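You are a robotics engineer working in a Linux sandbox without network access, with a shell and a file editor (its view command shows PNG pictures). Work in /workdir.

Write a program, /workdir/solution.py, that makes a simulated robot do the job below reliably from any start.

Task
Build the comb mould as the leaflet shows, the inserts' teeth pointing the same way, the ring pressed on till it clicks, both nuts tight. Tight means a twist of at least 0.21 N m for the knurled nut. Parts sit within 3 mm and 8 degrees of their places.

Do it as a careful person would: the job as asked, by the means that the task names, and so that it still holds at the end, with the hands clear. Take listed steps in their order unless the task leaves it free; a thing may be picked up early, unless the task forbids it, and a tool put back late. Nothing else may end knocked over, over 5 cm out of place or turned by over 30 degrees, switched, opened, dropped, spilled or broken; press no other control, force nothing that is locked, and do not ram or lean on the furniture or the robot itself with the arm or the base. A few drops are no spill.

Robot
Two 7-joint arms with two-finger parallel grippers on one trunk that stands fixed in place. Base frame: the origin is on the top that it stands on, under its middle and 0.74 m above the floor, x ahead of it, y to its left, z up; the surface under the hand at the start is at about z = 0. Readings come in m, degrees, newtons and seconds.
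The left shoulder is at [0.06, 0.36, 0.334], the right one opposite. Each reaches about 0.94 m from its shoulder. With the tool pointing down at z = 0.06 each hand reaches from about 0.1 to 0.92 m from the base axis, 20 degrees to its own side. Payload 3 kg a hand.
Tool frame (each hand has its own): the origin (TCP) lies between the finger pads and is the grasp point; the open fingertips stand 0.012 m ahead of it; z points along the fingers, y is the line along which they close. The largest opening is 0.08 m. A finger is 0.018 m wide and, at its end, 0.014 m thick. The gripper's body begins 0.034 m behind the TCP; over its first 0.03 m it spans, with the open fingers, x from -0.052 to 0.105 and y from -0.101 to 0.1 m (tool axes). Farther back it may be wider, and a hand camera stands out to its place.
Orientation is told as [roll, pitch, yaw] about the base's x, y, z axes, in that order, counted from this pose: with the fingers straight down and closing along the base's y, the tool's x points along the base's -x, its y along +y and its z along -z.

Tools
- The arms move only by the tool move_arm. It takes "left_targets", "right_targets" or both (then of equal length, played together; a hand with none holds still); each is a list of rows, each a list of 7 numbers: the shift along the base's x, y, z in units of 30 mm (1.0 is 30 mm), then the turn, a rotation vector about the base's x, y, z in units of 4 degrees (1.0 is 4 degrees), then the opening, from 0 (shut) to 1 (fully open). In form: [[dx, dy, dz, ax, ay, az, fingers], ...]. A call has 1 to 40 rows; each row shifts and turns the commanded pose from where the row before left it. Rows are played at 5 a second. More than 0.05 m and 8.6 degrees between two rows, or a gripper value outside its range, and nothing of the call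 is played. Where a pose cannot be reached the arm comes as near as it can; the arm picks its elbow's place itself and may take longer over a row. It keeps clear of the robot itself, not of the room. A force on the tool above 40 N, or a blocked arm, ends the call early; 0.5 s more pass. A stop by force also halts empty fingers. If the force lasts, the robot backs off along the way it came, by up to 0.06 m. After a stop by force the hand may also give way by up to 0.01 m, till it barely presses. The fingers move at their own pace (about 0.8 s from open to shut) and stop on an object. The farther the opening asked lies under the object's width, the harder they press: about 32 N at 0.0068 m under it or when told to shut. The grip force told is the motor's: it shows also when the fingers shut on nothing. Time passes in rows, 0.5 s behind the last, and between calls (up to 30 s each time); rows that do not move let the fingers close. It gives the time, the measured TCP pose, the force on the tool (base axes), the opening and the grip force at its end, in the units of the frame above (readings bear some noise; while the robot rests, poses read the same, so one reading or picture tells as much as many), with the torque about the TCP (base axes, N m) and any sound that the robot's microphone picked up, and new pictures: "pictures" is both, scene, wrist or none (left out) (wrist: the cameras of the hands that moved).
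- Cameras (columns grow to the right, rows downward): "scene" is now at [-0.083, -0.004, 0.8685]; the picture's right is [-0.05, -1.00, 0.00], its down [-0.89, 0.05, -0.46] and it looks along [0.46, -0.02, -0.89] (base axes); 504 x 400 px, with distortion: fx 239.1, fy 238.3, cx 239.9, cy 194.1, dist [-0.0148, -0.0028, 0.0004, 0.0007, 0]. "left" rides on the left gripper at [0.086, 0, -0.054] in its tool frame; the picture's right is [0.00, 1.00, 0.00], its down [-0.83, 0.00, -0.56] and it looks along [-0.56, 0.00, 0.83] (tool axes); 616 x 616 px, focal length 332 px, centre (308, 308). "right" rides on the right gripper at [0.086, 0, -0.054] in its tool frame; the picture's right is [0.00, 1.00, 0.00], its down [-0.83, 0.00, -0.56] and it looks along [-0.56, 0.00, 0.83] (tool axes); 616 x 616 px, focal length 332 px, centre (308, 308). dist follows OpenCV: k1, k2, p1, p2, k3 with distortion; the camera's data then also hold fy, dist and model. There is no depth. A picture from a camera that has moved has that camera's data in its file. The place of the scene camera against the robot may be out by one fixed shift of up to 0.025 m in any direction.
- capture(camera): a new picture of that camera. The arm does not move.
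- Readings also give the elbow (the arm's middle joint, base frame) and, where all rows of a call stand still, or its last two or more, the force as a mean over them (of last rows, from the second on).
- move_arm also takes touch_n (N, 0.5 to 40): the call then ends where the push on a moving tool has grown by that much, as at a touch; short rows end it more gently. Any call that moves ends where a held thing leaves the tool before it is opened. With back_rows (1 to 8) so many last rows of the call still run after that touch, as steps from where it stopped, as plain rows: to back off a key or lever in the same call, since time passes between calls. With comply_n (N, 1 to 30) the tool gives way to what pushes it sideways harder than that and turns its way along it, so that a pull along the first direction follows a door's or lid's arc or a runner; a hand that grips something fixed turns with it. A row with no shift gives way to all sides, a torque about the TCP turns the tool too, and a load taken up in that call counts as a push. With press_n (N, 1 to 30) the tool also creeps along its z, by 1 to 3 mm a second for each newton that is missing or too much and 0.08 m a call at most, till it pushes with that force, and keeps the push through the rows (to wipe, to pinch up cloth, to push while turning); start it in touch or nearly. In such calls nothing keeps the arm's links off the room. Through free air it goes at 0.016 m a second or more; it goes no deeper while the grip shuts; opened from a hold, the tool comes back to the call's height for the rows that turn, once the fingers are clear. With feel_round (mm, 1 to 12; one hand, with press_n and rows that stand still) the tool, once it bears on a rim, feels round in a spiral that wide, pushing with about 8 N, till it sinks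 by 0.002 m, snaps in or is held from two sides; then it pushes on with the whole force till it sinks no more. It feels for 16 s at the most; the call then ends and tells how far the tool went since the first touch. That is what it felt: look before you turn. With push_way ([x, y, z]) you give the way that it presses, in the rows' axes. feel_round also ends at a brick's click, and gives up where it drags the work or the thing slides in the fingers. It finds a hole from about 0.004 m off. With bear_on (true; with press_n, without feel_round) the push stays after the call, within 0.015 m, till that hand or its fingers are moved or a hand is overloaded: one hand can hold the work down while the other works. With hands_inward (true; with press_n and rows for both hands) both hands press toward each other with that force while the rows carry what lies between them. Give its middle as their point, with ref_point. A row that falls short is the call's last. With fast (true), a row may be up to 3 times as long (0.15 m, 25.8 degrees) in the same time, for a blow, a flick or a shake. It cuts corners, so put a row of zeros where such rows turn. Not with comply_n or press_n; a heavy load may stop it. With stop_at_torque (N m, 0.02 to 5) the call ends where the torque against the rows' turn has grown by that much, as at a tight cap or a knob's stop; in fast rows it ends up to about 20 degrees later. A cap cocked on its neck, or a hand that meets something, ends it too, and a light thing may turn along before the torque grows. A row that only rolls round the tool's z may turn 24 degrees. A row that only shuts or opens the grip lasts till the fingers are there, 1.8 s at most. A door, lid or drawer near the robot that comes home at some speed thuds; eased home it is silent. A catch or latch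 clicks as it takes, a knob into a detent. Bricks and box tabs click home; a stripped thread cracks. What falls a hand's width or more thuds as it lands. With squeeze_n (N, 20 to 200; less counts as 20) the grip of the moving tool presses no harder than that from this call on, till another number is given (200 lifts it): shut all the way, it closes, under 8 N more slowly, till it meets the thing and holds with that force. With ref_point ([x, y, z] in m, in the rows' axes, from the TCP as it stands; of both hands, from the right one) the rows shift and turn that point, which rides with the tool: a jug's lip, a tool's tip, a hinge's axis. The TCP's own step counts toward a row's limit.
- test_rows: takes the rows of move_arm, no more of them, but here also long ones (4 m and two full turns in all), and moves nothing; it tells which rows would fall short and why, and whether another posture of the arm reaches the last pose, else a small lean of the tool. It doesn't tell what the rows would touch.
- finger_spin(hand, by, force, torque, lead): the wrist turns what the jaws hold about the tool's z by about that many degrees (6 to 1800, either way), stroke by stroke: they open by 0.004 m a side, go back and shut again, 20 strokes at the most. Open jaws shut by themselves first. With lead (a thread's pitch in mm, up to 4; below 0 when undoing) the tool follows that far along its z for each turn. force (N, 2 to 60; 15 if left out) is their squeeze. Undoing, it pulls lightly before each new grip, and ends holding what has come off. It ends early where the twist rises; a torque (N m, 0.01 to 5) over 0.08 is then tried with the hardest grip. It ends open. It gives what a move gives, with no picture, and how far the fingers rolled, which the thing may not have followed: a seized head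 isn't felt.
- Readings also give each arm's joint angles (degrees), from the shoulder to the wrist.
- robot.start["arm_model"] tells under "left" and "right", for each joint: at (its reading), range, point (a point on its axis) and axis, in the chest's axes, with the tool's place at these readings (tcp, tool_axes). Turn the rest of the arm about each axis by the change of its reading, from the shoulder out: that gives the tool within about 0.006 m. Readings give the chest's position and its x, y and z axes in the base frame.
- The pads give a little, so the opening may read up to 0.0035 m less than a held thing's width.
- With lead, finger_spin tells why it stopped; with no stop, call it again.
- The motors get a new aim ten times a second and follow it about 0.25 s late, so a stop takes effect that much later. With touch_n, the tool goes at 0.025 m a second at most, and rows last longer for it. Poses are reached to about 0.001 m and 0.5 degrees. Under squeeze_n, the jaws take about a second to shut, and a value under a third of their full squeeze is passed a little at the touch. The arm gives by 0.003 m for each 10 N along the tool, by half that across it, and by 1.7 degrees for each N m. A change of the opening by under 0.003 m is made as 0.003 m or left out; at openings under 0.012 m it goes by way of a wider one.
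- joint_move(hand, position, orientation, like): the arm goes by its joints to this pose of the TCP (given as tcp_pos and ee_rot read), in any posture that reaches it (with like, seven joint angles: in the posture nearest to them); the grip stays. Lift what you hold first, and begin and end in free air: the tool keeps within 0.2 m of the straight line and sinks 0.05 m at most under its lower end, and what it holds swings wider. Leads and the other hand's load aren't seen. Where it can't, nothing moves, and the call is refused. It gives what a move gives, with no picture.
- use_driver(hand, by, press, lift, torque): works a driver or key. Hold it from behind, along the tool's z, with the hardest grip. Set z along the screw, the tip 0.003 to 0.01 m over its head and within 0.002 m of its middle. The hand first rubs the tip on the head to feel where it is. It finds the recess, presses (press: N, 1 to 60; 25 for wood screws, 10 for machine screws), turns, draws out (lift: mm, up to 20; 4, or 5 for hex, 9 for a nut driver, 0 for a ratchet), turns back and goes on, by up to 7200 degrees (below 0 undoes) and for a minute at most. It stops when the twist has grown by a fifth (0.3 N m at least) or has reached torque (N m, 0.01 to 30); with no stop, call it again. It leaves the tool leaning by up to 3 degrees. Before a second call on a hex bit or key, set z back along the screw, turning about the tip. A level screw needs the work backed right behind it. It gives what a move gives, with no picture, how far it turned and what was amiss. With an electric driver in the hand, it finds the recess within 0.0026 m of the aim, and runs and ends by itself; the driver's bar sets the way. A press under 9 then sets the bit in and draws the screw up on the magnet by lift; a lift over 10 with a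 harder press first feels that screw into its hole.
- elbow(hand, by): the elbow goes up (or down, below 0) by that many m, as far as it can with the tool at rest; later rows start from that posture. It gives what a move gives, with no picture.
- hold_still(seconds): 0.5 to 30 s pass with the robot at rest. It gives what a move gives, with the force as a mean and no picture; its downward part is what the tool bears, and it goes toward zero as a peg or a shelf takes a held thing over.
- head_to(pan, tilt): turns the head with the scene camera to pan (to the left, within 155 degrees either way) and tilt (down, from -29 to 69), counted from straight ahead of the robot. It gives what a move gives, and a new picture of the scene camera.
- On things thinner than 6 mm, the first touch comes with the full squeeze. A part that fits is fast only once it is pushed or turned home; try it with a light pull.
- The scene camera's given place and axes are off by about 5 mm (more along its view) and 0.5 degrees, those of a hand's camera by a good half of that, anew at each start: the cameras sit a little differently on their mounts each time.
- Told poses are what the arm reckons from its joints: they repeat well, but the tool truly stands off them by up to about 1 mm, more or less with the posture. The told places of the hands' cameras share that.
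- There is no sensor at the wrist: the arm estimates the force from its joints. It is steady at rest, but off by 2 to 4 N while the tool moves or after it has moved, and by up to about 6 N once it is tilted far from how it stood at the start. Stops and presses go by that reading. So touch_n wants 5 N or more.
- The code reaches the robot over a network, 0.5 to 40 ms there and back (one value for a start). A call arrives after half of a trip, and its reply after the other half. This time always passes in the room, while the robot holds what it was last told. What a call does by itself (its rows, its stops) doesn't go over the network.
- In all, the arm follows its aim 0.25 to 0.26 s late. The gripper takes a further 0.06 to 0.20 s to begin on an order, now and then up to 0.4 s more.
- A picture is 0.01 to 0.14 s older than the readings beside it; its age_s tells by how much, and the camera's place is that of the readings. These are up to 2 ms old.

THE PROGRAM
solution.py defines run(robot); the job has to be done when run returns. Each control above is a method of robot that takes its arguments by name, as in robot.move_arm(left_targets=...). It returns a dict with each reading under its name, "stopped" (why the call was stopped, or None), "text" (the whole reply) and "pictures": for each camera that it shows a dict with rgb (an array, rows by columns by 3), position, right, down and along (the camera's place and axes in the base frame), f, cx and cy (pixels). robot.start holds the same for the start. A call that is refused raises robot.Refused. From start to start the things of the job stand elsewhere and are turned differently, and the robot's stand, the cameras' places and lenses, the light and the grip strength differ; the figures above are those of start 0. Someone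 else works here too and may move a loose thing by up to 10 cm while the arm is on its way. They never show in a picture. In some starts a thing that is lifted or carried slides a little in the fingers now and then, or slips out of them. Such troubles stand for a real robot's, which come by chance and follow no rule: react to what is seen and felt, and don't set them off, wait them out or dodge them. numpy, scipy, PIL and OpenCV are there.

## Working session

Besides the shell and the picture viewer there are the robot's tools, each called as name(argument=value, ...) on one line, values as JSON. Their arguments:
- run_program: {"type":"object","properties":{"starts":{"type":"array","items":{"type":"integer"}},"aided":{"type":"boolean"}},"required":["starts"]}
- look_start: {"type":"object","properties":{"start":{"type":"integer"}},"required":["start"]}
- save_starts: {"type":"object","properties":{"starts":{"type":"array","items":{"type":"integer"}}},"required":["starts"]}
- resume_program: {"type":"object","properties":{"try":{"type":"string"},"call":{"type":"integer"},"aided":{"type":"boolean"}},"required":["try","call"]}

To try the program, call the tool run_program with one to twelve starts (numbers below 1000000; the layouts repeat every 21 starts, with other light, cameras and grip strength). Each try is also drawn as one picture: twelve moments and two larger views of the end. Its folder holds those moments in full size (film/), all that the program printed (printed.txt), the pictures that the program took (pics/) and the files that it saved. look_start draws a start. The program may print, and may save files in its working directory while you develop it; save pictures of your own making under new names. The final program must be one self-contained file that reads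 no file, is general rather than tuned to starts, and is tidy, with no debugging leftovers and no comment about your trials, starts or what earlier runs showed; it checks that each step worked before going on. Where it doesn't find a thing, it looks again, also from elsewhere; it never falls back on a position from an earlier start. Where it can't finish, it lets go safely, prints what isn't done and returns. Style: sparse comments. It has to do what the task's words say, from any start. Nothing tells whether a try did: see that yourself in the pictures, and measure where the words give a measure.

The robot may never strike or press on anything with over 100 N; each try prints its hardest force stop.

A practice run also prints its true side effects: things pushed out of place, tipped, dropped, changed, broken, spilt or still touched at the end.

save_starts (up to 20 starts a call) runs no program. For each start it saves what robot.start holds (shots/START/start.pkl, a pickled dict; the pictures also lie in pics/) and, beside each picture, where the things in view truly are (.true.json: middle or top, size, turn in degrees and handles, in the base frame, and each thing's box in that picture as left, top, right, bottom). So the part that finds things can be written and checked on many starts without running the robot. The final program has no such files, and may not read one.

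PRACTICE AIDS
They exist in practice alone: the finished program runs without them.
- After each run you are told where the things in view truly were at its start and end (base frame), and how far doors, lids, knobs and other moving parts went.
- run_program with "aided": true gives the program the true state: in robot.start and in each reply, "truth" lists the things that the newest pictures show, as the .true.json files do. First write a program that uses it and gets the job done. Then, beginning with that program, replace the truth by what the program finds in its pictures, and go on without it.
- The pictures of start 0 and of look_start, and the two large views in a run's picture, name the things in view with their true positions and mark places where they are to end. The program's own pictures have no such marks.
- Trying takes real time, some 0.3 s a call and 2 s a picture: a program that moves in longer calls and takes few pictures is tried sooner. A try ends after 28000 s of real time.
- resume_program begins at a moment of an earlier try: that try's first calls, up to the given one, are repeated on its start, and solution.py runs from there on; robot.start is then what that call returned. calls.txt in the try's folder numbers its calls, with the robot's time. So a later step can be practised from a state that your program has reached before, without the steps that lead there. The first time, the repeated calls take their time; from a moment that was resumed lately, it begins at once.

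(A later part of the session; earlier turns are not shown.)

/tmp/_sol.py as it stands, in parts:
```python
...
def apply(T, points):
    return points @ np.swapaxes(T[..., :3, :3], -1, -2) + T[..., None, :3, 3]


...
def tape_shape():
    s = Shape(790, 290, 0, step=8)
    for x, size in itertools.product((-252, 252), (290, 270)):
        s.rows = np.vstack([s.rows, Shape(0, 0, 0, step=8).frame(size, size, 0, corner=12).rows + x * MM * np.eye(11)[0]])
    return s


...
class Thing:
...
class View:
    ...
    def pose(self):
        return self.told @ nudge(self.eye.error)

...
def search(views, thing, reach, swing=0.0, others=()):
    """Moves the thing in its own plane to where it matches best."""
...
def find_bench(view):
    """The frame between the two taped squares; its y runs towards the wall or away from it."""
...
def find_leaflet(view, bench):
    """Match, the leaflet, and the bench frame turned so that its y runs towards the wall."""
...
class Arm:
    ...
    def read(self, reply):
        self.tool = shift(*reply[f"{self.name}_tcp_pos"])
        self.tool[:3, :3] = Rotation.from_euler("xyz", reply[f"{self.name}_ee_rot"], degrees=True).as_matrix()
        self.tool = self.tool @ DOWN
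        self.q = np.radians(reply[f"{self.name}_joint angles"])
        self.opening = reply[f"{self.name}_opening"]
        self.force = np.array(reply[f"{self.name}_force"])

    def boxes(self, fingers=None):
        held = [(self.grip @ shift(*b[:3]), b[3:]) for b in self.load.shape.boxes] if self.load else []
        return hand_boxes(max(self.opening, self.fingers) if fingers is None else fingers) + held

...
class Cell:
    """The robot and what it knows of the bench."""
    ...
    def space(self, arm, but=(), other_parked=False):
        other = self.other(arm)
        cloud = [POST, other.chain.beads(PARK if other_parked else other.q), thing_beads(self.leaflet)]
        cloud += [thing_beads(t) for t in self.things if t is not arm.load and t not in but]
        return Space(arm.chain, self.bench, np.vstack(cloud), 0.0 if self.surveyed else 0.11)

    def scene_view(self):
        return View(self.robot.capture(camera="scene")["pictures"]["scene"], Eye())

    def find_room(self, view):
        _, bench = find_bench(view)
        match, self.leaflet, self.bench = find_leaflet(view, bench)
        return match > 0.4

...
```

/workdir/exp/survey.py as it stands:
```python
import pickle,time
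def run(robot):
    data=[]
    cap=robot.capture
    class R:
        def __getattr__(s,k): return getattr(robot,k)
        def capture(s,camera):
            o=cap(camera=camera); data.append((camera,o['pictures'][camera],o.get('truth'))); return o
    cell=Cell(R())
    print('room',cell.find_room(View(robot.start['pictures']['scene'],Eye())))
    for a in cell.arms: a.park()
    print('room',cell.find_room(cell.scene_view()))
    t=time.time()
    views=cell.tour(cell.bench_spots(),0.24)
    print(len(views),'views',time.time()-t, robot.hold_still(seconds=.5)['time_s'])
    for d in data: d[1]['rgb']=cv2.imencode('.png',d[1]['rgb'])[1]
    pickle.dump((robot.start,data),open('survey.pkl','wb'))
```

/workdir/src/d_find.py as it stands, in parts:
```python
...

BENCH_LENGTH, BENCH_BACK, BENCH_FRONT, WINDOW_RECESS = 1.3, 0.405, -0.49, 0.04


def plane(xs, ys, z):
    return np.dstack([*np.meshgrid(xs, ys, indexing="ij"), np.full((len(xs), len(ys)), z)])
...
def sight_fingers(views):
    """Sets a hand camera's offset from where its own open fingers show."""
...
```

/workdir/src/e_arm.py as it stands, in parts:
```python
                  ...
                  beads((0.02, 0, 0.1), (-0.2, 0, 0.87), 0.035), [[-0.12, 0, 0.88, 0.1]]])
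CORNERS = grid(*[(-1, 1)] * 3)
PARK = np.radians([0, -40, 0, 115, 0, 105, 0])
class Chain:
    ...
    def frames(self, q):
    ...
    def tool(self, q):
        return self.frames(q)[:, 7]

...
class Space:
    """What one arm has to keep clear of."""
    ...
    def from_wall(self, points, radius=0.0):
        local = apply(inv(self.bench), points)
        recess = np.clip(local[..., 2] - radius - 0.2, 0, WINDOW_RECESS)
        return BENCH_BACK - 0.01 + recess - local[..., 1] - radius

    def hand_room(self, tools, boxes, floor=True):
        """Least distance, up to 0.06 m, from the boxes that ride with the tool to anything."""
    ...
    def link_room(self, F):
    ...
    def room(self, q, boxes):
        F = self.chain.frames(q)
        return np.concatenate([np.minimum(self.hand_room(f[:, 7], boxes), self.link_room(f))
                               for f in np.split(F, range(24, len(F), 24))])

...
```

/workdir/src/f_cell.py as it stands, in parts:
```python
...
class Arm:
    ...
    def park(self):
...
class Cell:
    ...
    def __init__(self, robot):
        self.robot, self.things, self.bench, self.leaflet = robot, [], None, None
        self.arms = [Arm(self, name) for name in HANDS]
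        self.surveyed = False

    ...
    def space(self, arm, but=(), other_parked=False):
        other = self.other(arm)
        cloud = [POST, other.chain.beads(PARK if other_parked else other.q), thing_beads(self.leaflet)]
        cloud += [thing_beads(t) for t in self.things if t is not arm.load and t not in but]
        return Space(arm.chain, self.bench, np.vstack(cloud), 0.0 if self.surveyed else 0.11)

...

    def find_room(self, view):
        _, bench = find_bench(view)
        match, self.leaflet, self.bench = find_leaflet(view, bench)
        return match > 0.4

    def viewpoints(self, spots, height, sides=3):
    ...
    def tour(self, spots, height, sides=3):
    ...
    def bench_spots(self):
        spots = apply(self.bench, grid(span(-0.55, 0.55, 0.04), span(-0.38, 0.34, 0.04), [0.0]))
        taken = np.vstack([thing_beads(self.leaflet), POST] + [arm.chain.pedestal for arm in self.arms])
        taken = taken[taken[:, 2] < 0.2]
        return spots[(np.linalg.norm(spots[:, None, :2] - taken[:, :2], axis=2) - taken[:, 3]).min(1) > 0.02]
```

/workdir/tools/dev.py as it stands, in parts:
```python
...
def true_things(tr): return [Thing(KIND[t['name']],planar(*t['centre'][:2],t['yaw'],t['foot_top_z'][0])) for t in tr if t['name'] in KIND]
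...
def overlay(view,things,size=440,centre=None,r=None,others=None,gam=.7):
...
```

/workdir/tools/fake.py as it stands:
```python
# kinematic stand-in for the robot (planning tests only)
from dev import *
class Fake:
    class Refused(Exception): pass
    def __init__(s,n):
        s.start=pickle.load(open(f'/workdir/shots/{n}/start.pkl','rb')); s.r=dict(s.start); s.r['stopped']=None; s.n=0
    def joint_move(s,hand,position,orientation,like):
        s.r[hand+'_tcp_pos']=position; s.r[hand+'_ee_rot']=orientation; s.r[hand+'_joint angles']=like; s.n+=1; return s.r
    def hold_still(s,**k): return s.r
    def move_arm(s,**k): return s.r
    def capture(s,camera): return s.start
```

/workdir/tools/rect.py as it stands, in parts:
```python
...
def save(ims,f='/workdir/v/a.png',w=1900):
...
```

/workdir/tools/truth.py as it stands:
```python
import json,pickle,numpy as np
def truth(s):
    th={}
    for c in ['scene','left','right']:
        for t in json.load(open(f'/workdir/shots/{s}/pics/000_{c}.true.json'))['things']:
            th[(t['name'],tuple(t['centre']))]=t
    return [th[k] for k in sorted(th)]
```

```bash
cd /workdir && cat > /tmp/r.py <<'E'
import sys; sys.path.insert(0,'tools')
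from fake import *
for s in range(24):
    r=Fake(s); c=Cell(r); ok=c.find_room(c.scene_view()); t=time.time()
    for a in c.arms:
        sp=c.space(a); F=a.chain.frames(np.array([a.q,PARK]))
        print(s,a.name,np.degrees(a.q).round(),a.tool[:3,3],'hand',sp.hand_room(F[:,7],a.boxes())*1e3,'link',sp.link_room(F)*1e3)
E
python /tmp/r.py
```

```text
0 left [  5.  -4.   5. 124.   0.  60.   9.] [0.57 0.27 0.33] hand [52.15 -0.85] link [  1.1  -19.61]
0 right [  5. -18.   6. 135.   2.  63.  10.] [ 0.5  -0.27  0.35] hand [60. 60.] link [60. 60.]
1 left [  6. -15.   7. 127.   2.  67.  12.] [0.52 0.25 0.38] hand [ 60.   -16.79] link [-10.2 -33.3]
1 right [  7.  12.   6. 106.  -1.  62.  13.] [ 0.66 -0.23  0.31] hand [60. 60.] link [60. 60.]
2 left [-16. -20.   0. 140.   0.  60. -16.] [0.48 0.47 0.33] hand [60. 60.] link [60. 60.]
2 right [ 27.   3.   5. 112.  -0.  65.  32.] [ 0.54 -0.06  0.35] hand [60. 60.] link [60. 60.]
3 left [  9. -16.   9. 132.   3.  64.  16.] [0.5  0.21 0.36] hand [60.   15.23] link [24.35 -1.26]
3 right [ -1. -17.   4. 132.   1.  65.   3.] [ 0.52 -0.33  0.36] hand [60. 60.] link [60. 60.]
4 left [  7. -15.   6. 138.   2.  57.  12.] [0.5  0.26 0.31] hand [60.   18.31] link [16.62 -0.55]
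4 right [  3.  -7.   3. 135.   0.  52.   6.] [ 0.54 -0.3   0.28] hand [60. 60.] link [60. 60.]
5 left [  5.  -2.   0. 113.   0.  68.   5.] [0.61 0.31 0.38] hand [60.   19.21] link [15.78  0.33]
5 right [ 14.  -5.   5. 130.   1.  54.  19.] [ 0.54 -0.19  0.29] hand [60. 60.] link [60. 60.]
6 left [  5. -22.  11. 136.   4.  66.  13.] [0.47 0.24 0.37] hand [60. 60.] link [60. 60.]
6 right [ 16.  -5.   5. 124.   0.  61.  20.] [ 0.55 -0.18  0.34] hand [13.3  14.57] link [11.42 12.76]
7 left [  8. -12.   7. 133.   2.  60.  13.] [0.52 0.24 0.33] hand [60.  10.6] link [11.96 -8.23]
7 right [  6.  -4.   6. 131.   0.  53.  12.] [ 0.55 -0.26  0.28] hand [60. 60.] link [60. 60.]
8 left [  9.  -6.   5. 119.   0.  66.  13.] [0.57 0.23 0.37] hand [60.   26.22] link [31.63  7.39]
8 right [ 11. -12.   6. 133.   2.  59.  16.] [ 0.51 -0.22  0.33] hand [60. 60.] link [60. 60.]
9 left [  7. -11.   6. 138.   1.  53.  12.] [0.51 0.26 0.29] hand [60.   10.53] link [11.09 -8.32]
9 right [ 13.  -6.   5. 134.   1.  53.  18.] [ 0.53 -0.21  0.28] hand [60. 60.] link [60. 60.]
10 left [  5. -18.   6. 141.   2.  57.   9.] [0.49 0.28 0.31] hand [60. 60.] link [60. 60.]
10 right [ 23.   7.   5. 112.  -1.  62.  28.] [ 0.58 -0.09  0.32] hand [43.25 27.93] link [60.   25.39]
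11 left [  0. -17.   4. 135.   1.  62.   3.] [0.51 0.33 0.34] hand [50.27 16.86] link [14.16 -1.16]
11 right [ 15.   3.   5. 116.  -0.  60.  20.] [ 0.59 -0.17  0.32] hand [60. 60.] link [60. 60.]
12 left [  4. -17.   2. 139.   1.  58.   5.] [0.5  0.32 0.32] hand [60. 60.] link [60. 60.]
12 right [24. 29.  3. 86. -2. 66. 28.] [ 0.68 -0.04  0.28] hand [60. 60.] link [60. 60.]
13 left [ 15.  18.   3. 103.  -1.  59.  18.] [0.67 0.17 0.28] hand [-37.91  48.1 ] link [-20.95  60.  ]
13 right [  3. -22.   3. 148.   1.  54.   6.] [ 0.46 -0.31  0.29] hand [60. 60.] link [60. 60.]
14 left [  7.   3.   3. 123.  -0.  54.  10.] [0.6  0.26 0.28] hand [55.79 23.58] link [30.68  4.74]
14 right [ 11.   1.   5. 121.   0.  58.  16.] [ 0.58 -0.2   0.31] hand [60. 60.] link [60. 60.]
15 left [-15. -16.   0. 141.   0.  55. -14.] [0.49 0.47 0.3 ] hand [60. 60.] link [60. 60.]
15 right [24. 24.  5. 82. -2. 74. 29.] [ 0.67 -0.04  0.36] hand [60. 60.] link [60. 60.]
16 left [  7.   2.   4. 123.  -0.  55.  12.] [0.59 0.25 0.29] hand [60. 60.] link [60. 60.]
16 right [ 17.   6.   5. 111.  -1.  63.  22.] [ 0.6  -0.14  0.33] hand [ 1.67 29.77] link [-2.26 25.78]
17 left [  6.  -1.   3. 118.   0.  63.  10.] [0.6  0.27 0.35] hand [60.    9.85] link [18.61 -6.65]
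17 right [ 10.  -5.   6. 123.   1.  62.  16.] [ 0.56 -0.21  0.34] hand [60. 60.] link [60. 60.]
18 left [  7. -16.   4. 143.   2.  53.  10.] [0.49 0.27 0.29] hand [ 27.96 -12.87] link [-10.32 -29.4 ]
18 right [  4.   3.   5. 117.  -0.  60.  10.] [ 0.61 -0.27  0.32] hand [60. 60.] link [60. 60.]
19 left [ 15.   1.   5. 119.  -0.  60.  20.] [0.58 0.17 0.32] hand [60.   -5.41] link [ 16.9  -24.22]
19 right [  5.   6.   4. 110.  -1.  64.   9.] [ 0.64 -0.27  0.34] hand [60. 60.] link [60. 60.]
20 left [  5.  -1.   4. 129.   0.  53.  10.] [0.57 0.27 0.28] hand [26.9  20.93] link [26.79  2.91]
20 right [  4.   2.   5. 110.  -0.  69.   9.] [ 0.62 -0.27  0.38] hand [60. 60.] link [60. 60.]
21 left [ 19.  -8.   5. 128.   1.  60.  24.] [0.52 0.16 0.33] hand [60.    6.68] link [ 19.86 -12.11]
21 right [ 10.   2.   5. 110.  -0.  68.  15.] [ 0.61 -0.21  0.37] hand [60. 60.] link [60. 60.]
22 left [ 12.   1.   5. 123.  -0.  56.  17.] [0.58 0.2  0.29] hand [60.   10.22] link [27.09 -8.58]
22 right [ 10.  -8.   5. 135.   1.  52.  15.] [ 0.52 -0.23  0.28] hand [60. 60.] link [60. 60.]
23 left [-12. -13.   2. 141.   0.  52. -11.] [0.5  0.45 0.28] hand [60. 60.] link [60. 60.]
23 right [25. 21.  5. 94. -2. 65. 30.] [ 0.64 -0.04  0.31] hand [60. 60.] link [60. 60.]
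```

```bash
cd /workdir && cat > /tmp/r.py <<'E'
import sys; sys.path.insert(0,'tools')
from dev import *
D=pickle.load(open('runs/007_start0/room.pkl','rb'))
print(len(D),[ (d[0] if isinstance(d,tuple) else type(d)) for d in D])
ims=[]
for d in D:
    p=[x for x in d if isinstance(x,dict) and 'rgb' in x][0]
    im=(255*(p['rgb']/255.)**.6).astype('u1'); ims.append(cv2.resize(im,None,fx=.6,fy=.6)); print(p['position'],p['along'])
save(ims)
E
python /tmp/r.py
```

```text
6 ['post', 'post', 'wall', 'wall', 'wall', 'scene']
[0.48 0.   0.31] [-0.86 -0.   -0.51]
[ 0.39 -0.15  0.31] [-0.74  0.44 -0.52]
[ 0.6  -0.2   0.34] [ 0.    0.96 -0.28]
[ 0.6  -0.    0.44] [-0.    0.96 -0.28]
[0.65 0.01 0.44] [-0.48  0.84 -0.27]
[-0.08 -0.    0.87] [ 0.46 -0.02 -0.89]
```

View /workdir/v/a.png

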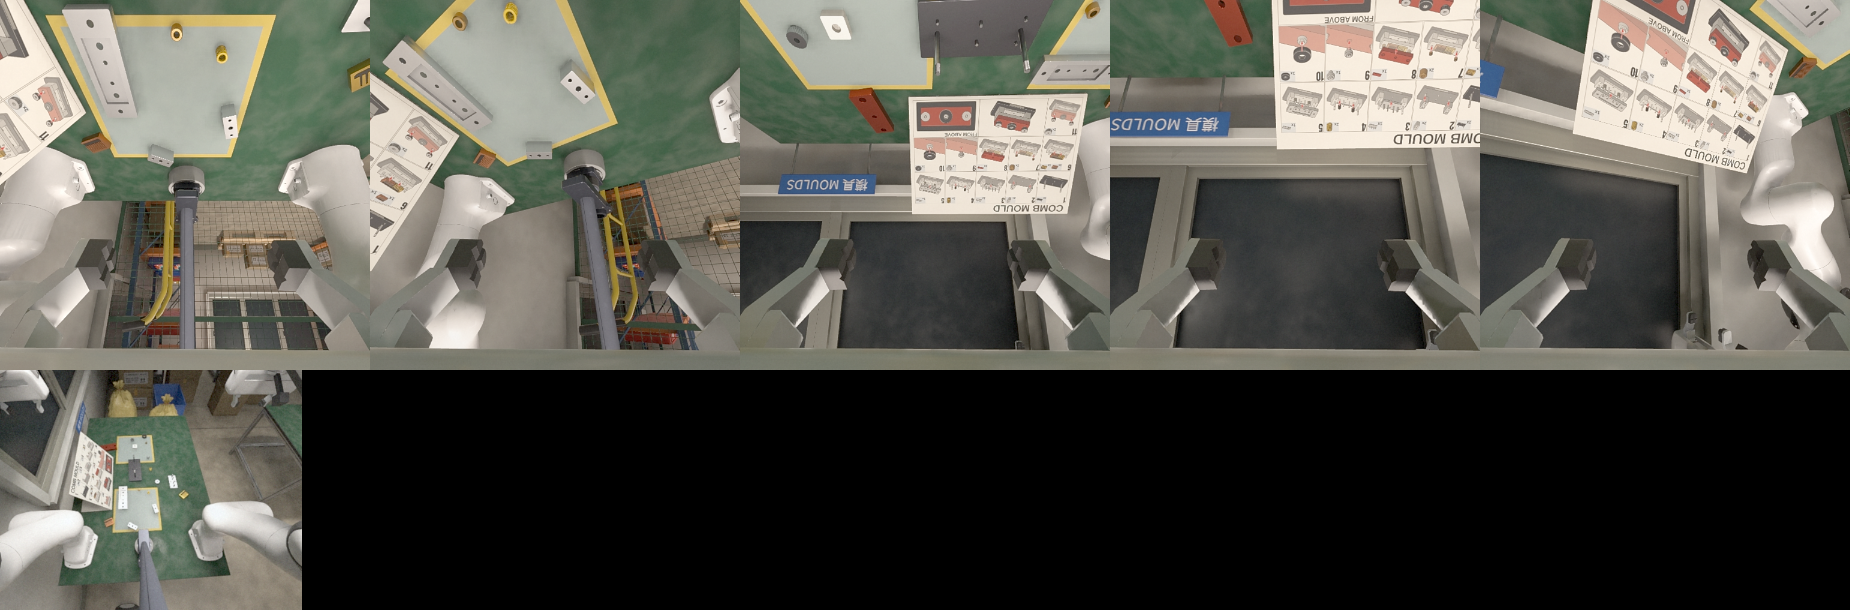

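```bash
cd /workdir && python - <<'E'
p='/workdir/src/e_arm.py'; s=open(p).read()
s=s.replace('''        local = apply(inv(self.bench), points)
        recess = np.clip(local[..., 2] - radius - 0.2, 0, WINDOW_RECESS)
        return BENCH_BACK - 0.01 + recess - local[..., 1] - radius
''','''        d = (WALL - apply(inv(self.bench), points)[..., None, :]) * (1, 1, -1)
        return (np.linalg.norm(np.maximum(d, 0), axis=-1) + np.minimum(d.max(-1), 0)).min(-1) - radius
''')
s=s.replace("CORNERS = grid","# Wall, window frame and sill in the bench frame: where each begins along it, its face and its top.\nWALL = np.array([[-9, 0.5, 9], [-0.37, 0.465, 9], [-0.37, 0.395, 0.19]])\nCORNERS = grid")
open(p,'w').write(s)
p='/workdir/src/d_find.py'; s=open(p).read()
s=s.replace('''BENCH_LENGTH, BENCH_BACK, BENCH_FRONT, WINDOW_RECESS = 1.3, 0.405, -0.49, 0.04


''','')
open(p,'w').write(s)
E
cat > /tmp/r.py <<'E'
import sys; sys.path.insert(0,'tools')
from fake import *
ims=[]
for s in range(24):
    r=Fake(s); c=Cell(r); ok=c.find_room(c.scene_view()); t=time.time()
    V=[View(r.start['pictures'][a.name],a.eye,a.mount) for a in c.arms]
    fs=[sight_fingers([v]) for v in V]
    tape=Thing('tape',c.bench.copy(),tape_shape()); l0=c.leaflet.pose.copy()
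    s1=search(V,tape,.04,2,[c.leaflet]); 
    c.leaflet.pose=tape.pose@inv(c.bench)@c.leaflet.pose
    s2=search(V,c.leaflet,.03,3)
    m=fit(V,[tape,c.leaflet],[c.leaflet])
    st=[t for t in true_things(truth(s)) if t.kind=='stand']
    print(s,np.round(fs,2),round(s1,2),round(s2,2),m,(tape.pose-c.bench)[:3,3]*1e3,(c.leaflet.pose-l0)[:3,3]*1e3,[(inv(tape.pose)@t.pose)[:2,3]*1e3 for t in st],tape.pose[:2,3]*1e3,round(time.time()-t,1))
    if s in (0,2,13): ims+=[overlay(v,[tape,c.leaflet],616,r=308,others=[c.leaflet]) for v in V]
save(ims)
E
python /tmp/r.py
```

```text
0 [0.86 0.88] 0.61 0.62 [0.46 0.52] [13.3   7.12  0.33] [11.67  2.61 -0.01] [array([263.7 ,  -0.59])] [481.3   35.12] 1.3
1 [0.87 0.91] 0.7 0.67 [0.53 0.62] [-17.03  24.24   0.25] [-18.28  13.62  -0.03] [] [530.97  32.24] 1.2
2 [0.8  0.87] 0.51 0.82 [0.36 0.78] [  0.94 -15.91  -0.09] [ -5.77 -11.89   0.33] [array([267.06,   4.11])] [432.94 172.09] 1.2
3 [0.92 0.9 ] 0.64 0.81 [0.47 0.73] [-28.82  -3.43  -0.22] [-30.83 -13.83  -0.04] [] [527.18  36.57] 1.1
4 [0.9 0.9] 0.65 0.73 [0.48 0.68] [-10.45 -12.03  -0.23] [ -7.33 -11.5    0.05] [] [529.55  35.97] 1.3
5 [0.82 0.94] 0.7 0.68 [0.57 0.55] [  1.7  -11.03  -0.3 ] [  5.55 -14.59  -0.03] [] [481.7   36.97] 1.1
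6 [0.84 0.86] 0.69 0.74 [0.47 0.7 ] [ 4.31 -4.55 -0.01] [ 1.62 -4.66  0.15] [] [360.31  95.45] 1.3
7 [0.85 0.91] 0.65 0.69 [0.44 0.63] [ 3.22  0.01 -0.15] [-8.49 -2.56  0.11] [] [531.22  40.01] 1.0
8 [0.8 0.9] 0.63 0.69 [0.51 0.6 ] [ -6.57 -22.5    0.27] [ -6.58 -31.75  -0.03] [] [529.43  33.5 ] 1.0
9 [0.87 0.92] 0.34 0.79 [0.39 0.67] [ 0.75 -4.86  0.02] [ 8.28 -0.05 -0.02] [] [528.75  35.14] 1.3
10 [0.83 0.81] 0.7 0.63 [0.47 0.67] [-4.04  0.62 -0.21] [-1.89  3.98  0.17] [] [359.96  96.62] 1.2
11 [0.85 0.92] 0.49 0.64 [0.5  0.59] [-18.82  -9.99  -0.22] [-17.58  -8.54   0.03] [] [481.18  34.01] 1.1
12 [0.82 0.81] 0.5 0.68 [0.38 0.56] [-13.    14.49   0.02] [-14.53  15.86   0.1 ] [array([265.49,   0.33])] [435.   170.49] 1.0
13 [0.84 0.81] 0.79 0.8 [0.51 0.65] [-20.06 -15.16  -0.24] [-25.26 -15.74   0.01] [] [ 399.94 -139.16] 0.9
14 [0.83 0.91] 0.69 0.73 [0.47 0.57] [-15.35 -16.87  -0.01] [-18.27 -26.79   0.01] [array([262.35,   1.21])] [432.65  35.13] 1.0
15 [0.79 0.8 ] 0.6 0.66 [0.37 0.6 ] [  5.27 -21.8   -0.2 ] [ -6.09 -17.33  -0.18] [array([265.18,   4.1 ])] [433.27 170.2 ] 0.9
16 [0.87 0.89] 0.56 0.63 [0.38 0.63] [ -7.93 -14.94  -0.02] [-21.55  -6.7    0.06] [] [356.07  93.06] 1.0
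17 [0.79 0.89] 0.7 0.74 [0.41 0.56] [-8.99  0.4   0.19] [-17.15 -14.48   0.03] [] [431.01  36.4 ] 1.1
18 [0.9 0.9] 0.67 0.79 [0.51 0.64] [-0.08 23.25 -0.19] [ 1.13 19.07 -0.  ] [] [531.92  35.25] 1.3
19 [0.89 0.91] 0.65 0.84 [0.48 0.71] [12.37 10.03 -0.22] [ 7.11  4.22 -0.05] [] [532.37  34.03] 1.3
20 [0.69 0.86] 0.55 0.62 [0.43 0.54] [ -0.48 -15.12   0.08] [-10.74 -10.21   0.08] [array([259.49,   0.44])] [535.52  32.88] 1.4
21 [0.87 0.79] 0.62 0.82 [0.47 0.68] [-5.57 -0.31  0.17] [-7.29 -3.32 -0.04] [array([262.57,   0.83])] [482.43  35.69] 1.3
22 [0.92 0.89] 0.73 0.89 [0.56 0.74] [ 3.76 -7.73 -0.62] [ 7.42 -7.54  0.06] [] [531.76  32.27] 1.2
23 [0.75 0.86] 0.5 0.77 [0.36 0.7 ] [ -0.19 -15.99  -0.11] [ -7.95 -18.93  -0.01] [array([267.01,  -1.04])] [435.81 172.01] 1.2
```

View /workdir/v/a.png

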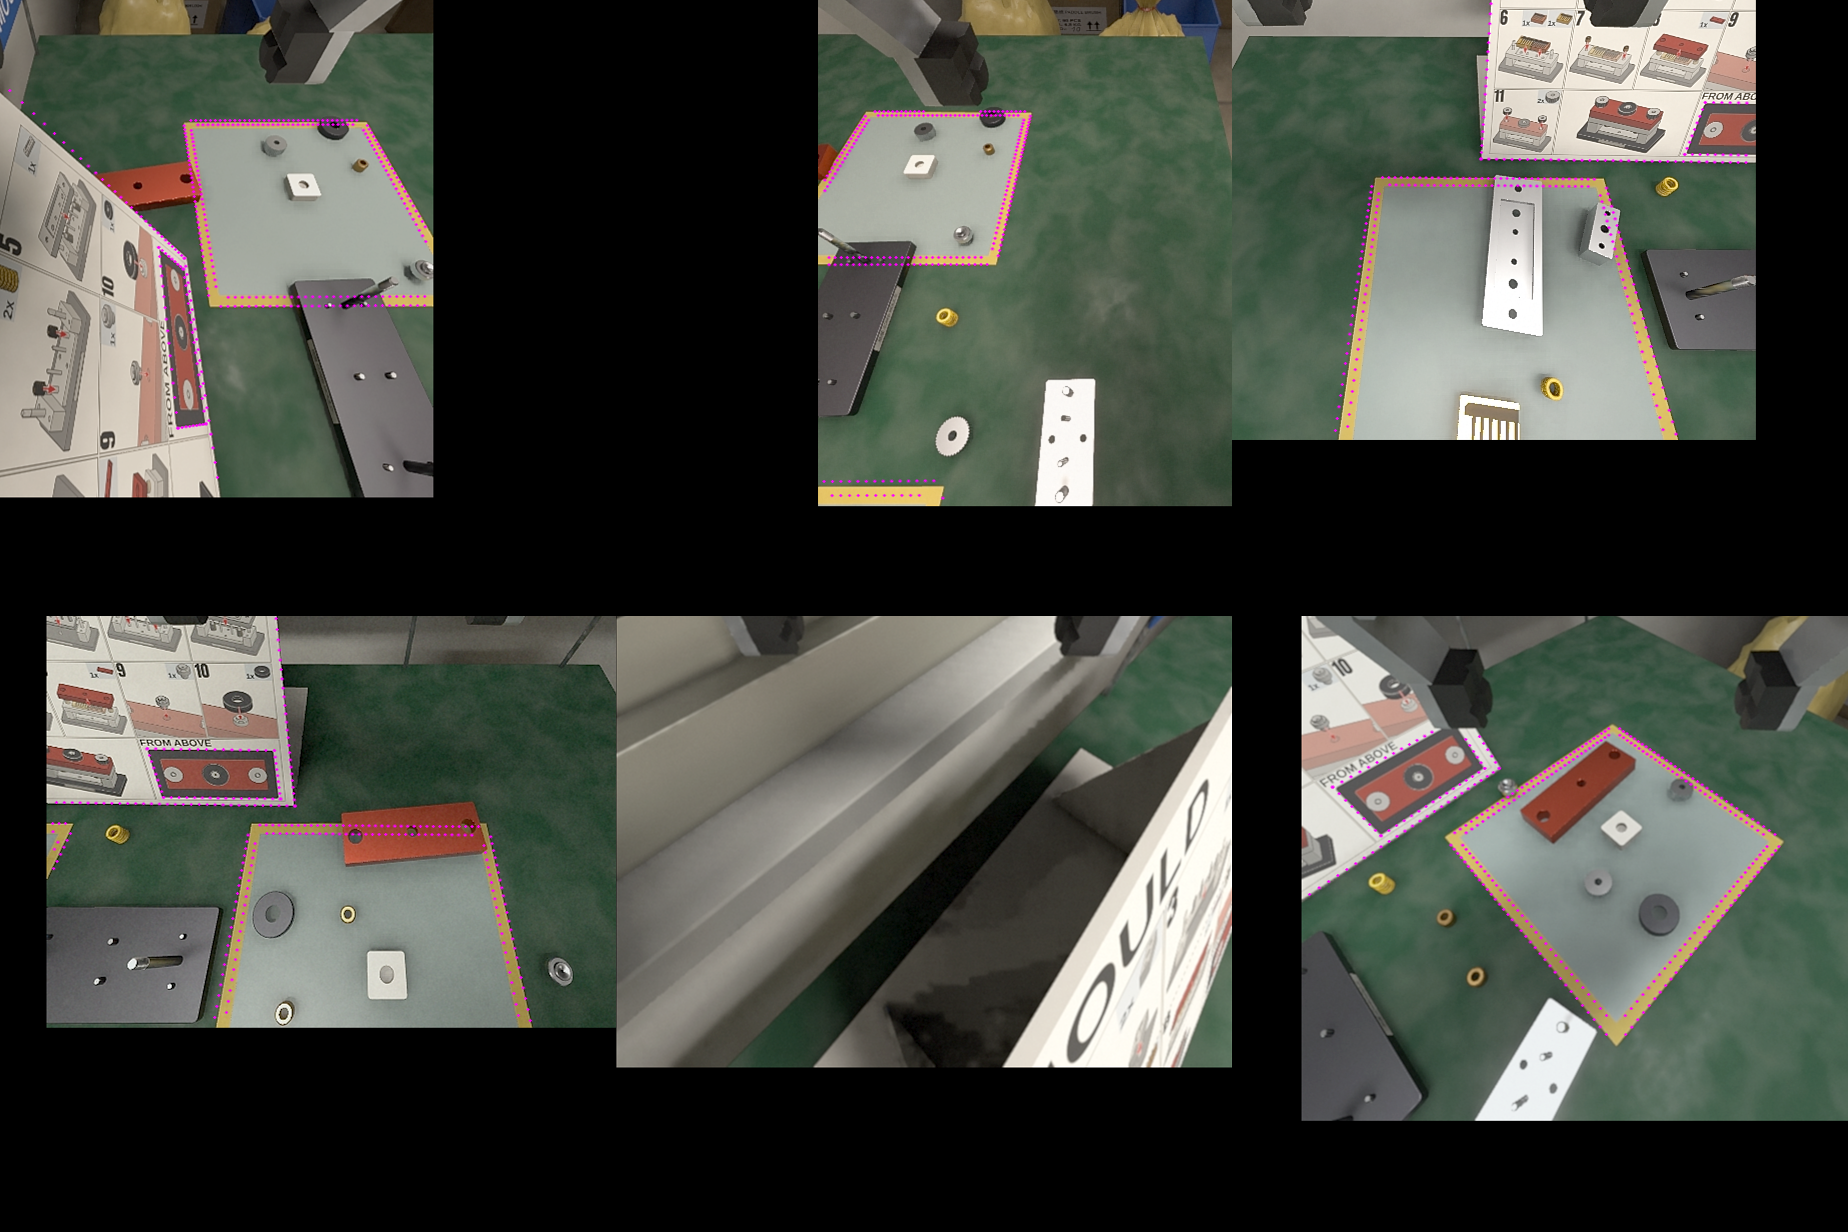

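```bash
cd /workdir && python - <<'E'
p='/workdir/src/f_cell.py'; s=open(p).read()
s=s.replace('''    def find_room(self, view):
        _, bench = find_bench(view)
        match, self.leaflet, self.bench = find_leaflet(view, bench)
        return match > 0.4
''','''    def find_room(self, scene, views):
        """Finds bench and leaflet in the scene picture and corrects them by the hands' views."""
        match, self.leaflet, bench = find_leaflet(scene, find_bench(scene)[1])
        self.tape = Thing("tape", bench, tape_shape())
        search(views, self.tape, 0.04, 2, [self.leaflet])
        self.leaflet.pose = self.tape.pose @ inv(bench) @ self.leaflet.pose
        search(views, self.leaflet, 0.03, 3)
        fit(views, [self.tape, self.leaflet], [self.leaflet])
        return match > 0.4
''')
s=s.replace("self.robot, self.things, self.bench, self.leaflet","self.robot, self.things, self.tape, self.leaflet")
s=s.replace("Space(arm.chain, self.bench,","Space(arm.chain, self.tape.pose,").replace("apply(self.bench, grid","apply(self.tape.pose, grid")
open(p,'w').write(s)
p='/workdir/exp/survey.py'; s=open(p).read()
s=s.replace('''    print('room',cell.find_room(View(robot.start['pictures']['scene'],Eye())))
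    for a in cell.arms: a.park()
    print('room',cell.find_room(cell.scene_view()))
''','''    V=[View(robot.start['pictures'][a.name],a.eye,a.mount) for a in cell.arms]
    for v in V: sight_fingers([v])
    print('room',cell.find_room(View(robot.start['pictures']['scene'],Eye()),V))
    for a in cell.arms: a.park()
    cell.scene_view()
''')
open(p,'w').write(s)
E
cat > /tmp/r.py <<'E'
import sys; sys.path.insert(0,'tools')
from fake import *
for s in range(21):
    r=Fake(s); c=Cell(r); V=[View(r.start['pictures'][a.name],a.eye,a.mount) for a in c.arms]
    for v in V: sight_fingers([v])
    ok=c.find_room(c.scene_view(),V); t=time.time()
    try:
        for a in c.arms: a.park()
    except Trouble as e: print(e); continue
    n=r.n; t1=time.time(); pk=[np.degrees(a.q[:2]).round() for a in c.arms]
    sp=c.bench_spots(); V=c.tour(sp,.24)
    print(s,ok,n,pk,len(sp),len(V),r.n,round(t1-t,1),round(time.time()-t1,1))
E
python /tmp/r.py
```

```text
0 True 2 [array([ 15., -40.]), array([  0., -40.])] 435 26 34 0.0 9.4
1 True 2 [array([ 15., -40.]), array([  0., -40.])] 459 25 28 0.0 1.9
2 True 2 [array([  0., -40.]), array([  0., -40.])] 461 28 33 0.0 2.1
3 True 2 [array([ 15., -40.]), array([  0., -40.])] 458 25 28 0.0 2.0
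4 True 2 [array([ 15., -40.]), array([  0., -40.])] 460 25 28 0.0 1.7
5 True 2 [array([ 15., -40.]), array([  0., -40.])] 442 27 34 0.0 11.1
6 True 2 [array([  0., -40.]), array([  0., -40.])] 457 30 45 0.0 28.5
7 True 2 [array([ 15., -40.]), array([  0., -40.])] 447 25 28 0.0 1.6
8 True 2 [array([ 15., -40.]), array([  0., -40.])] 456 26 29 0.0 1.7
9 True 2 [array([ 15., -40.]), array([  0., -40.])] 459 27 30 0.0 2.0
a view is left out: no free way for the left arm
a view is left out: no free way for the right arm
a view is left out: no free way for the right arm
a view is left out: no free way for the right arm
10 True 2 [array([  0., -40.]), array([  0., -40.])] 448 26 39 0.0 27.5
11 True 2 [array([ 15., -40.]), array([  0., -40.])] 451 28 34 0.0 8.8
12 True 2 [array([  0., -40.]), array([  0., -40.])] 473 28 32 0.0 1.4
a view is left out: no free way for the left arm
a view is left out: no free way for the left arm
13 True 3 [array([  0., -40.]), array([  0., -40.])] 467 28 40 0.1 17.7
a view is left out: no free way for the left arm
a view is left out: no free way for the left arm
14 True 2 [array([ 15., -40.]), array([  0., -40.])] 439 28 33 0.0 26.2
15 True 2 [array([  0., -40.]), array([  0., -40.])] 468 31 36 0.0 1.8
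16 True 3 [array([  0., -40.]), array([  0., -40.])] 454 29 44 0.1 16.9
a view is left out: no free way for the left arm
a view is left out: no free way for the left arm
17 True 2 [array([ 15., -40.]), array([  0., -40.])] 439 28 34 0.0 18.9
18 True 2 [array([ 15., -40.]), array([  0., -40.])] 460 26 29 0.0 1.7
19 True 2 [array([ 15., -40.]), array([  0., -40.])] 459 28 31 0.0 1.7
20 True 2 [array([ 15., -40.]), array([  0., -40.])] 452 23 26 0.0 1.6
```

```bash
cd /workdir && cat > /tmp/r.py <<'E'
import sys; sys.path.insert(0,'tools')
from fake import *
import _sol
o=Space.route
def route(self,a,b,boxes,m,low=False):
    t=time.time(); w=o(self,a,b,boxes,m,low)
    if w is None or len(w)>1:
        q=np.linspace(a,b,12); F=self.chain.frames(q)
        print(None if w is None else len(w),round(time.time()-t,1),np.degrees(a).round(),np.degrees(b).round(),F[[0,-1],7,:3,3].ravel(),'\n  ',(self.hand_room(F[:,7],boxes)*1e3).round(),(self.link_room(F)*1e3).round(),len(self.cloud))
    return w
Space.route=route
for s in (0,10,14):
    r=Fake(s); c=Cell(r); V=[View(r.start['pictures'][a.name],a.eye,a.mount) for a in c.arms]
    for v in V: sight_fingers([v])
    ok=c.find_room(c.scene_view(),V); t=time.time()
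    for a in c.arms: a.park()
    print(s);sp=c.bench_spots(); V=c.tour(sp,.24)
E
python /tmp/r.py
```

```text
0
2 0.1 [ 77.  -7.  -0. 142.   0.  45.  17.] [ 85. -39.  -0. 169.   0.  50. -35.] [ 0.17  0.09  0.24  0.09 -0.06  0.24] 
   [60. 60. 60. 47. 29. 18. 13.  4.  2. 16. 34. 44.] [60. 59. 52. 48. 45. 44. 46. 49. 55. 60. 60. 60.] 3156
3 0.9 [ 85. -39.  -0. 169.   0.  50. -35.] [133. -37.  -0. 168.   0.  49.  73.] [ 0.09 -0.06  0.24 -0.15 -0.13  0.24] 
   [ 44.  25.   8. -10. -20. -18. -11.   1.  17.  37.  59.  60.] [60. 51. 31. 14. -0. -8. -9. -5.  2. 16. 36. 59.] 3156
3 4.7 [133. -37.  -0. 168.   0.  49.  73.] [  71.    8.    0.  123.    0.   49. -169.] [-0.15 -0.13  0.24  0.24  0.17  0.24] 
   [ 60.  47.  -3. -56. -34. -35. -50.  -0.   6.   7.  31.  60.] [ 59.   6. -40. -60. -78. -41. -56. -31.  13.  54.  60.  60.] 3156
10
2 0.1 [10. 61. -0. 37. -0. 82. 10.] [70. 35. -0. 82. -0. 63. 10.] [ 0.84  0.23  0.24  0.31 -0.31  0.24] 
   [60. 56. 12.  1. -9. -5. -5. -8. -6. -5.  7. 38.] [60. 60. 52. 31. 18. 14. 18. 30. 51. 60. 43. 51.] 3156
2 0.1 [70. 35. -0. 82. -0. 63. 10.] [ 80.   3.  -0. 129.  -0.  48. -40.] [ 0.31 -0.31  0.24  0.15 -0.16  0.24] 
   [38. 51. 45. 31. 20.  6. -0.  7. 25. 37. 40. 50.] [51. 56. 60. 60. 60. 45. 29. 18. 13. 15. 25. 41.] 3156
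4 4.6 [ 72. -38.   0. 169.  -0.  50.  72.] [144. -26.   0. 160.  -0.  46.  84.] [ 0.15  0.07  0.24 -0.23  0.15  0.24] 
   [ 60.  36.  21.   6. -30. -56. -26.  -8.  29.  60.  60.  60.] [ 60.  60.  60.  35.   1. -26. -53. -33.   2.  35.  44.  60.] 3156
4 4.4 [144. -26.   0. 160.  -0.  46.  84.] [  70.   35.   -0.   82.   -0.   63. -110.] [-0.23  0.15  0.24  0.31 -0.31  0.24] 
   [ 60.  60.  25.   1.  38.  15.  -1. -78. -80. -45.  39.  51.] [ 60.  21. -27. -75. -68. -66. -54.   1. -23. -20.  29.  51.] 3156
None 1.7 [  72.   56.   -0.   45.   -0.   79. -168.] [ 144.  -26.    0.  160.   -0.   46. -156.] [ 0.31 -0.39  0.24 -0.23  0.15  0.24] 
   [ 48. -14. -82. -81. -69.  -6.  60.  60.  50.  37.  60.  60.] [ 51.  32.  -7. -51. -71. -37. -74. -76. -75. -35.  15.  60.] 3156
a view is left out: no free way for the left arm
3 1.4 [  72.   56.   -0.   45.   -0.   79. -168.] [  0. -40.   0. 115.   0. 105.   0.] [ 0.31 -0.39  0.24  0.36  0.36  0.6 ] 
   [48. 30. 38. 60. 60. 60. 60. 60. 60. 60. 60. 60.] [ 51. -16.  11.  23.  60.  60.  60.  60.  60.  60.  60.  60.] 3156
None 3.1 [72. 52. -0. 53. -0. 75. 12.] [145. -27.   0. 161.  -0.  46.  25.] [ 0.31  0.38  0.24 -0.23 -0.16  0.24] 
   [ 60. -13. -78. -80. -71.  -0.  60.  60.  38.  37.  60.  60.] [ 51.  31.  -3. -52. -54. -44. -67. -68. -72. -28.  23.  60.] 3156
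a view is left out: no free way for the right arm
None 3.4 [72. 52. -0. 53. -0. 75. 12.] [145. -27.   0. 161.  -0.  46.  85.] [ 0.31  0.38  0.24 -0.23 -0.16  0.24] 
   [ 60. -13. -83. -80. -47.  34.  60.  37.  26.  57.  60.  60.] [ 51.  31.  -3. -52. -54. -44. -67. -68. -72. -28.  23.  60.] 3156
a view is left out: no free way for the right arm
None 3.3 [72. 52. -0. 53. -0. 75. 12.] [ 145.  -27.    0.  161.   -0.   46. -155.] [ 0.31  0.38  0.24 -0.23 -0.16  0.24] 
   [ 60. -19. -81. -76. -74. -13.  60.  37.  27.  39.  60.  60.] [ 51.  31.  -3. -52. -67. -44. -67. -68. -72. -28.  23.  60.] 3156
a view is left out: no free way for the right arm
14
None 3.8 [  36.   -7.    0.  142.   -0.   45. -204.] [ 141.  -12.    0.  147.   -0.   45. -159.] [ 0.43  0.09  0.24 -0.28  0.09  0.24] 
   [ 60.  60.  60.  60.  60.  40.  23. -15.   1.  -6.  40.  60.] [ 60.  57.  50.  43.  37.  19. -38. -55. -80. -57. -18.  38.] 3156
a view is left out: no free way for the left arm
None 3.5 [  36.   -7.    0.  142.   -0.   45. -204.] [141. -12.   0. 147.  -0.  45.  81.] [ 0.43  0.09  0.24 -0.28  0.09  0.24] 
   [ 60.  60.  60.  60.  60.  40. -29.  -7.  -0. -16.  45.  60.] [ 60.  57.  50.  43.  37.  19. -38. -55. -80. -57. -18.  38.] 3156
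a view is left out: no free way for the left arm
3 15.0 [   5.   49.    0.   58.    0.   73. -115.] [139. -29.  -0. 162.   0.  47.  79.] [ 0.83 -0.29  0.24 -0.2  -0.14  0.24] 
   [ 60.  60.  60.  60.  60.  60.   6.   9. -28. -50.  34.  60.] [ 60.  60.  60.  60.  54.  -2.  60.  20. -76. -73.  -6.  56.] 3156
```

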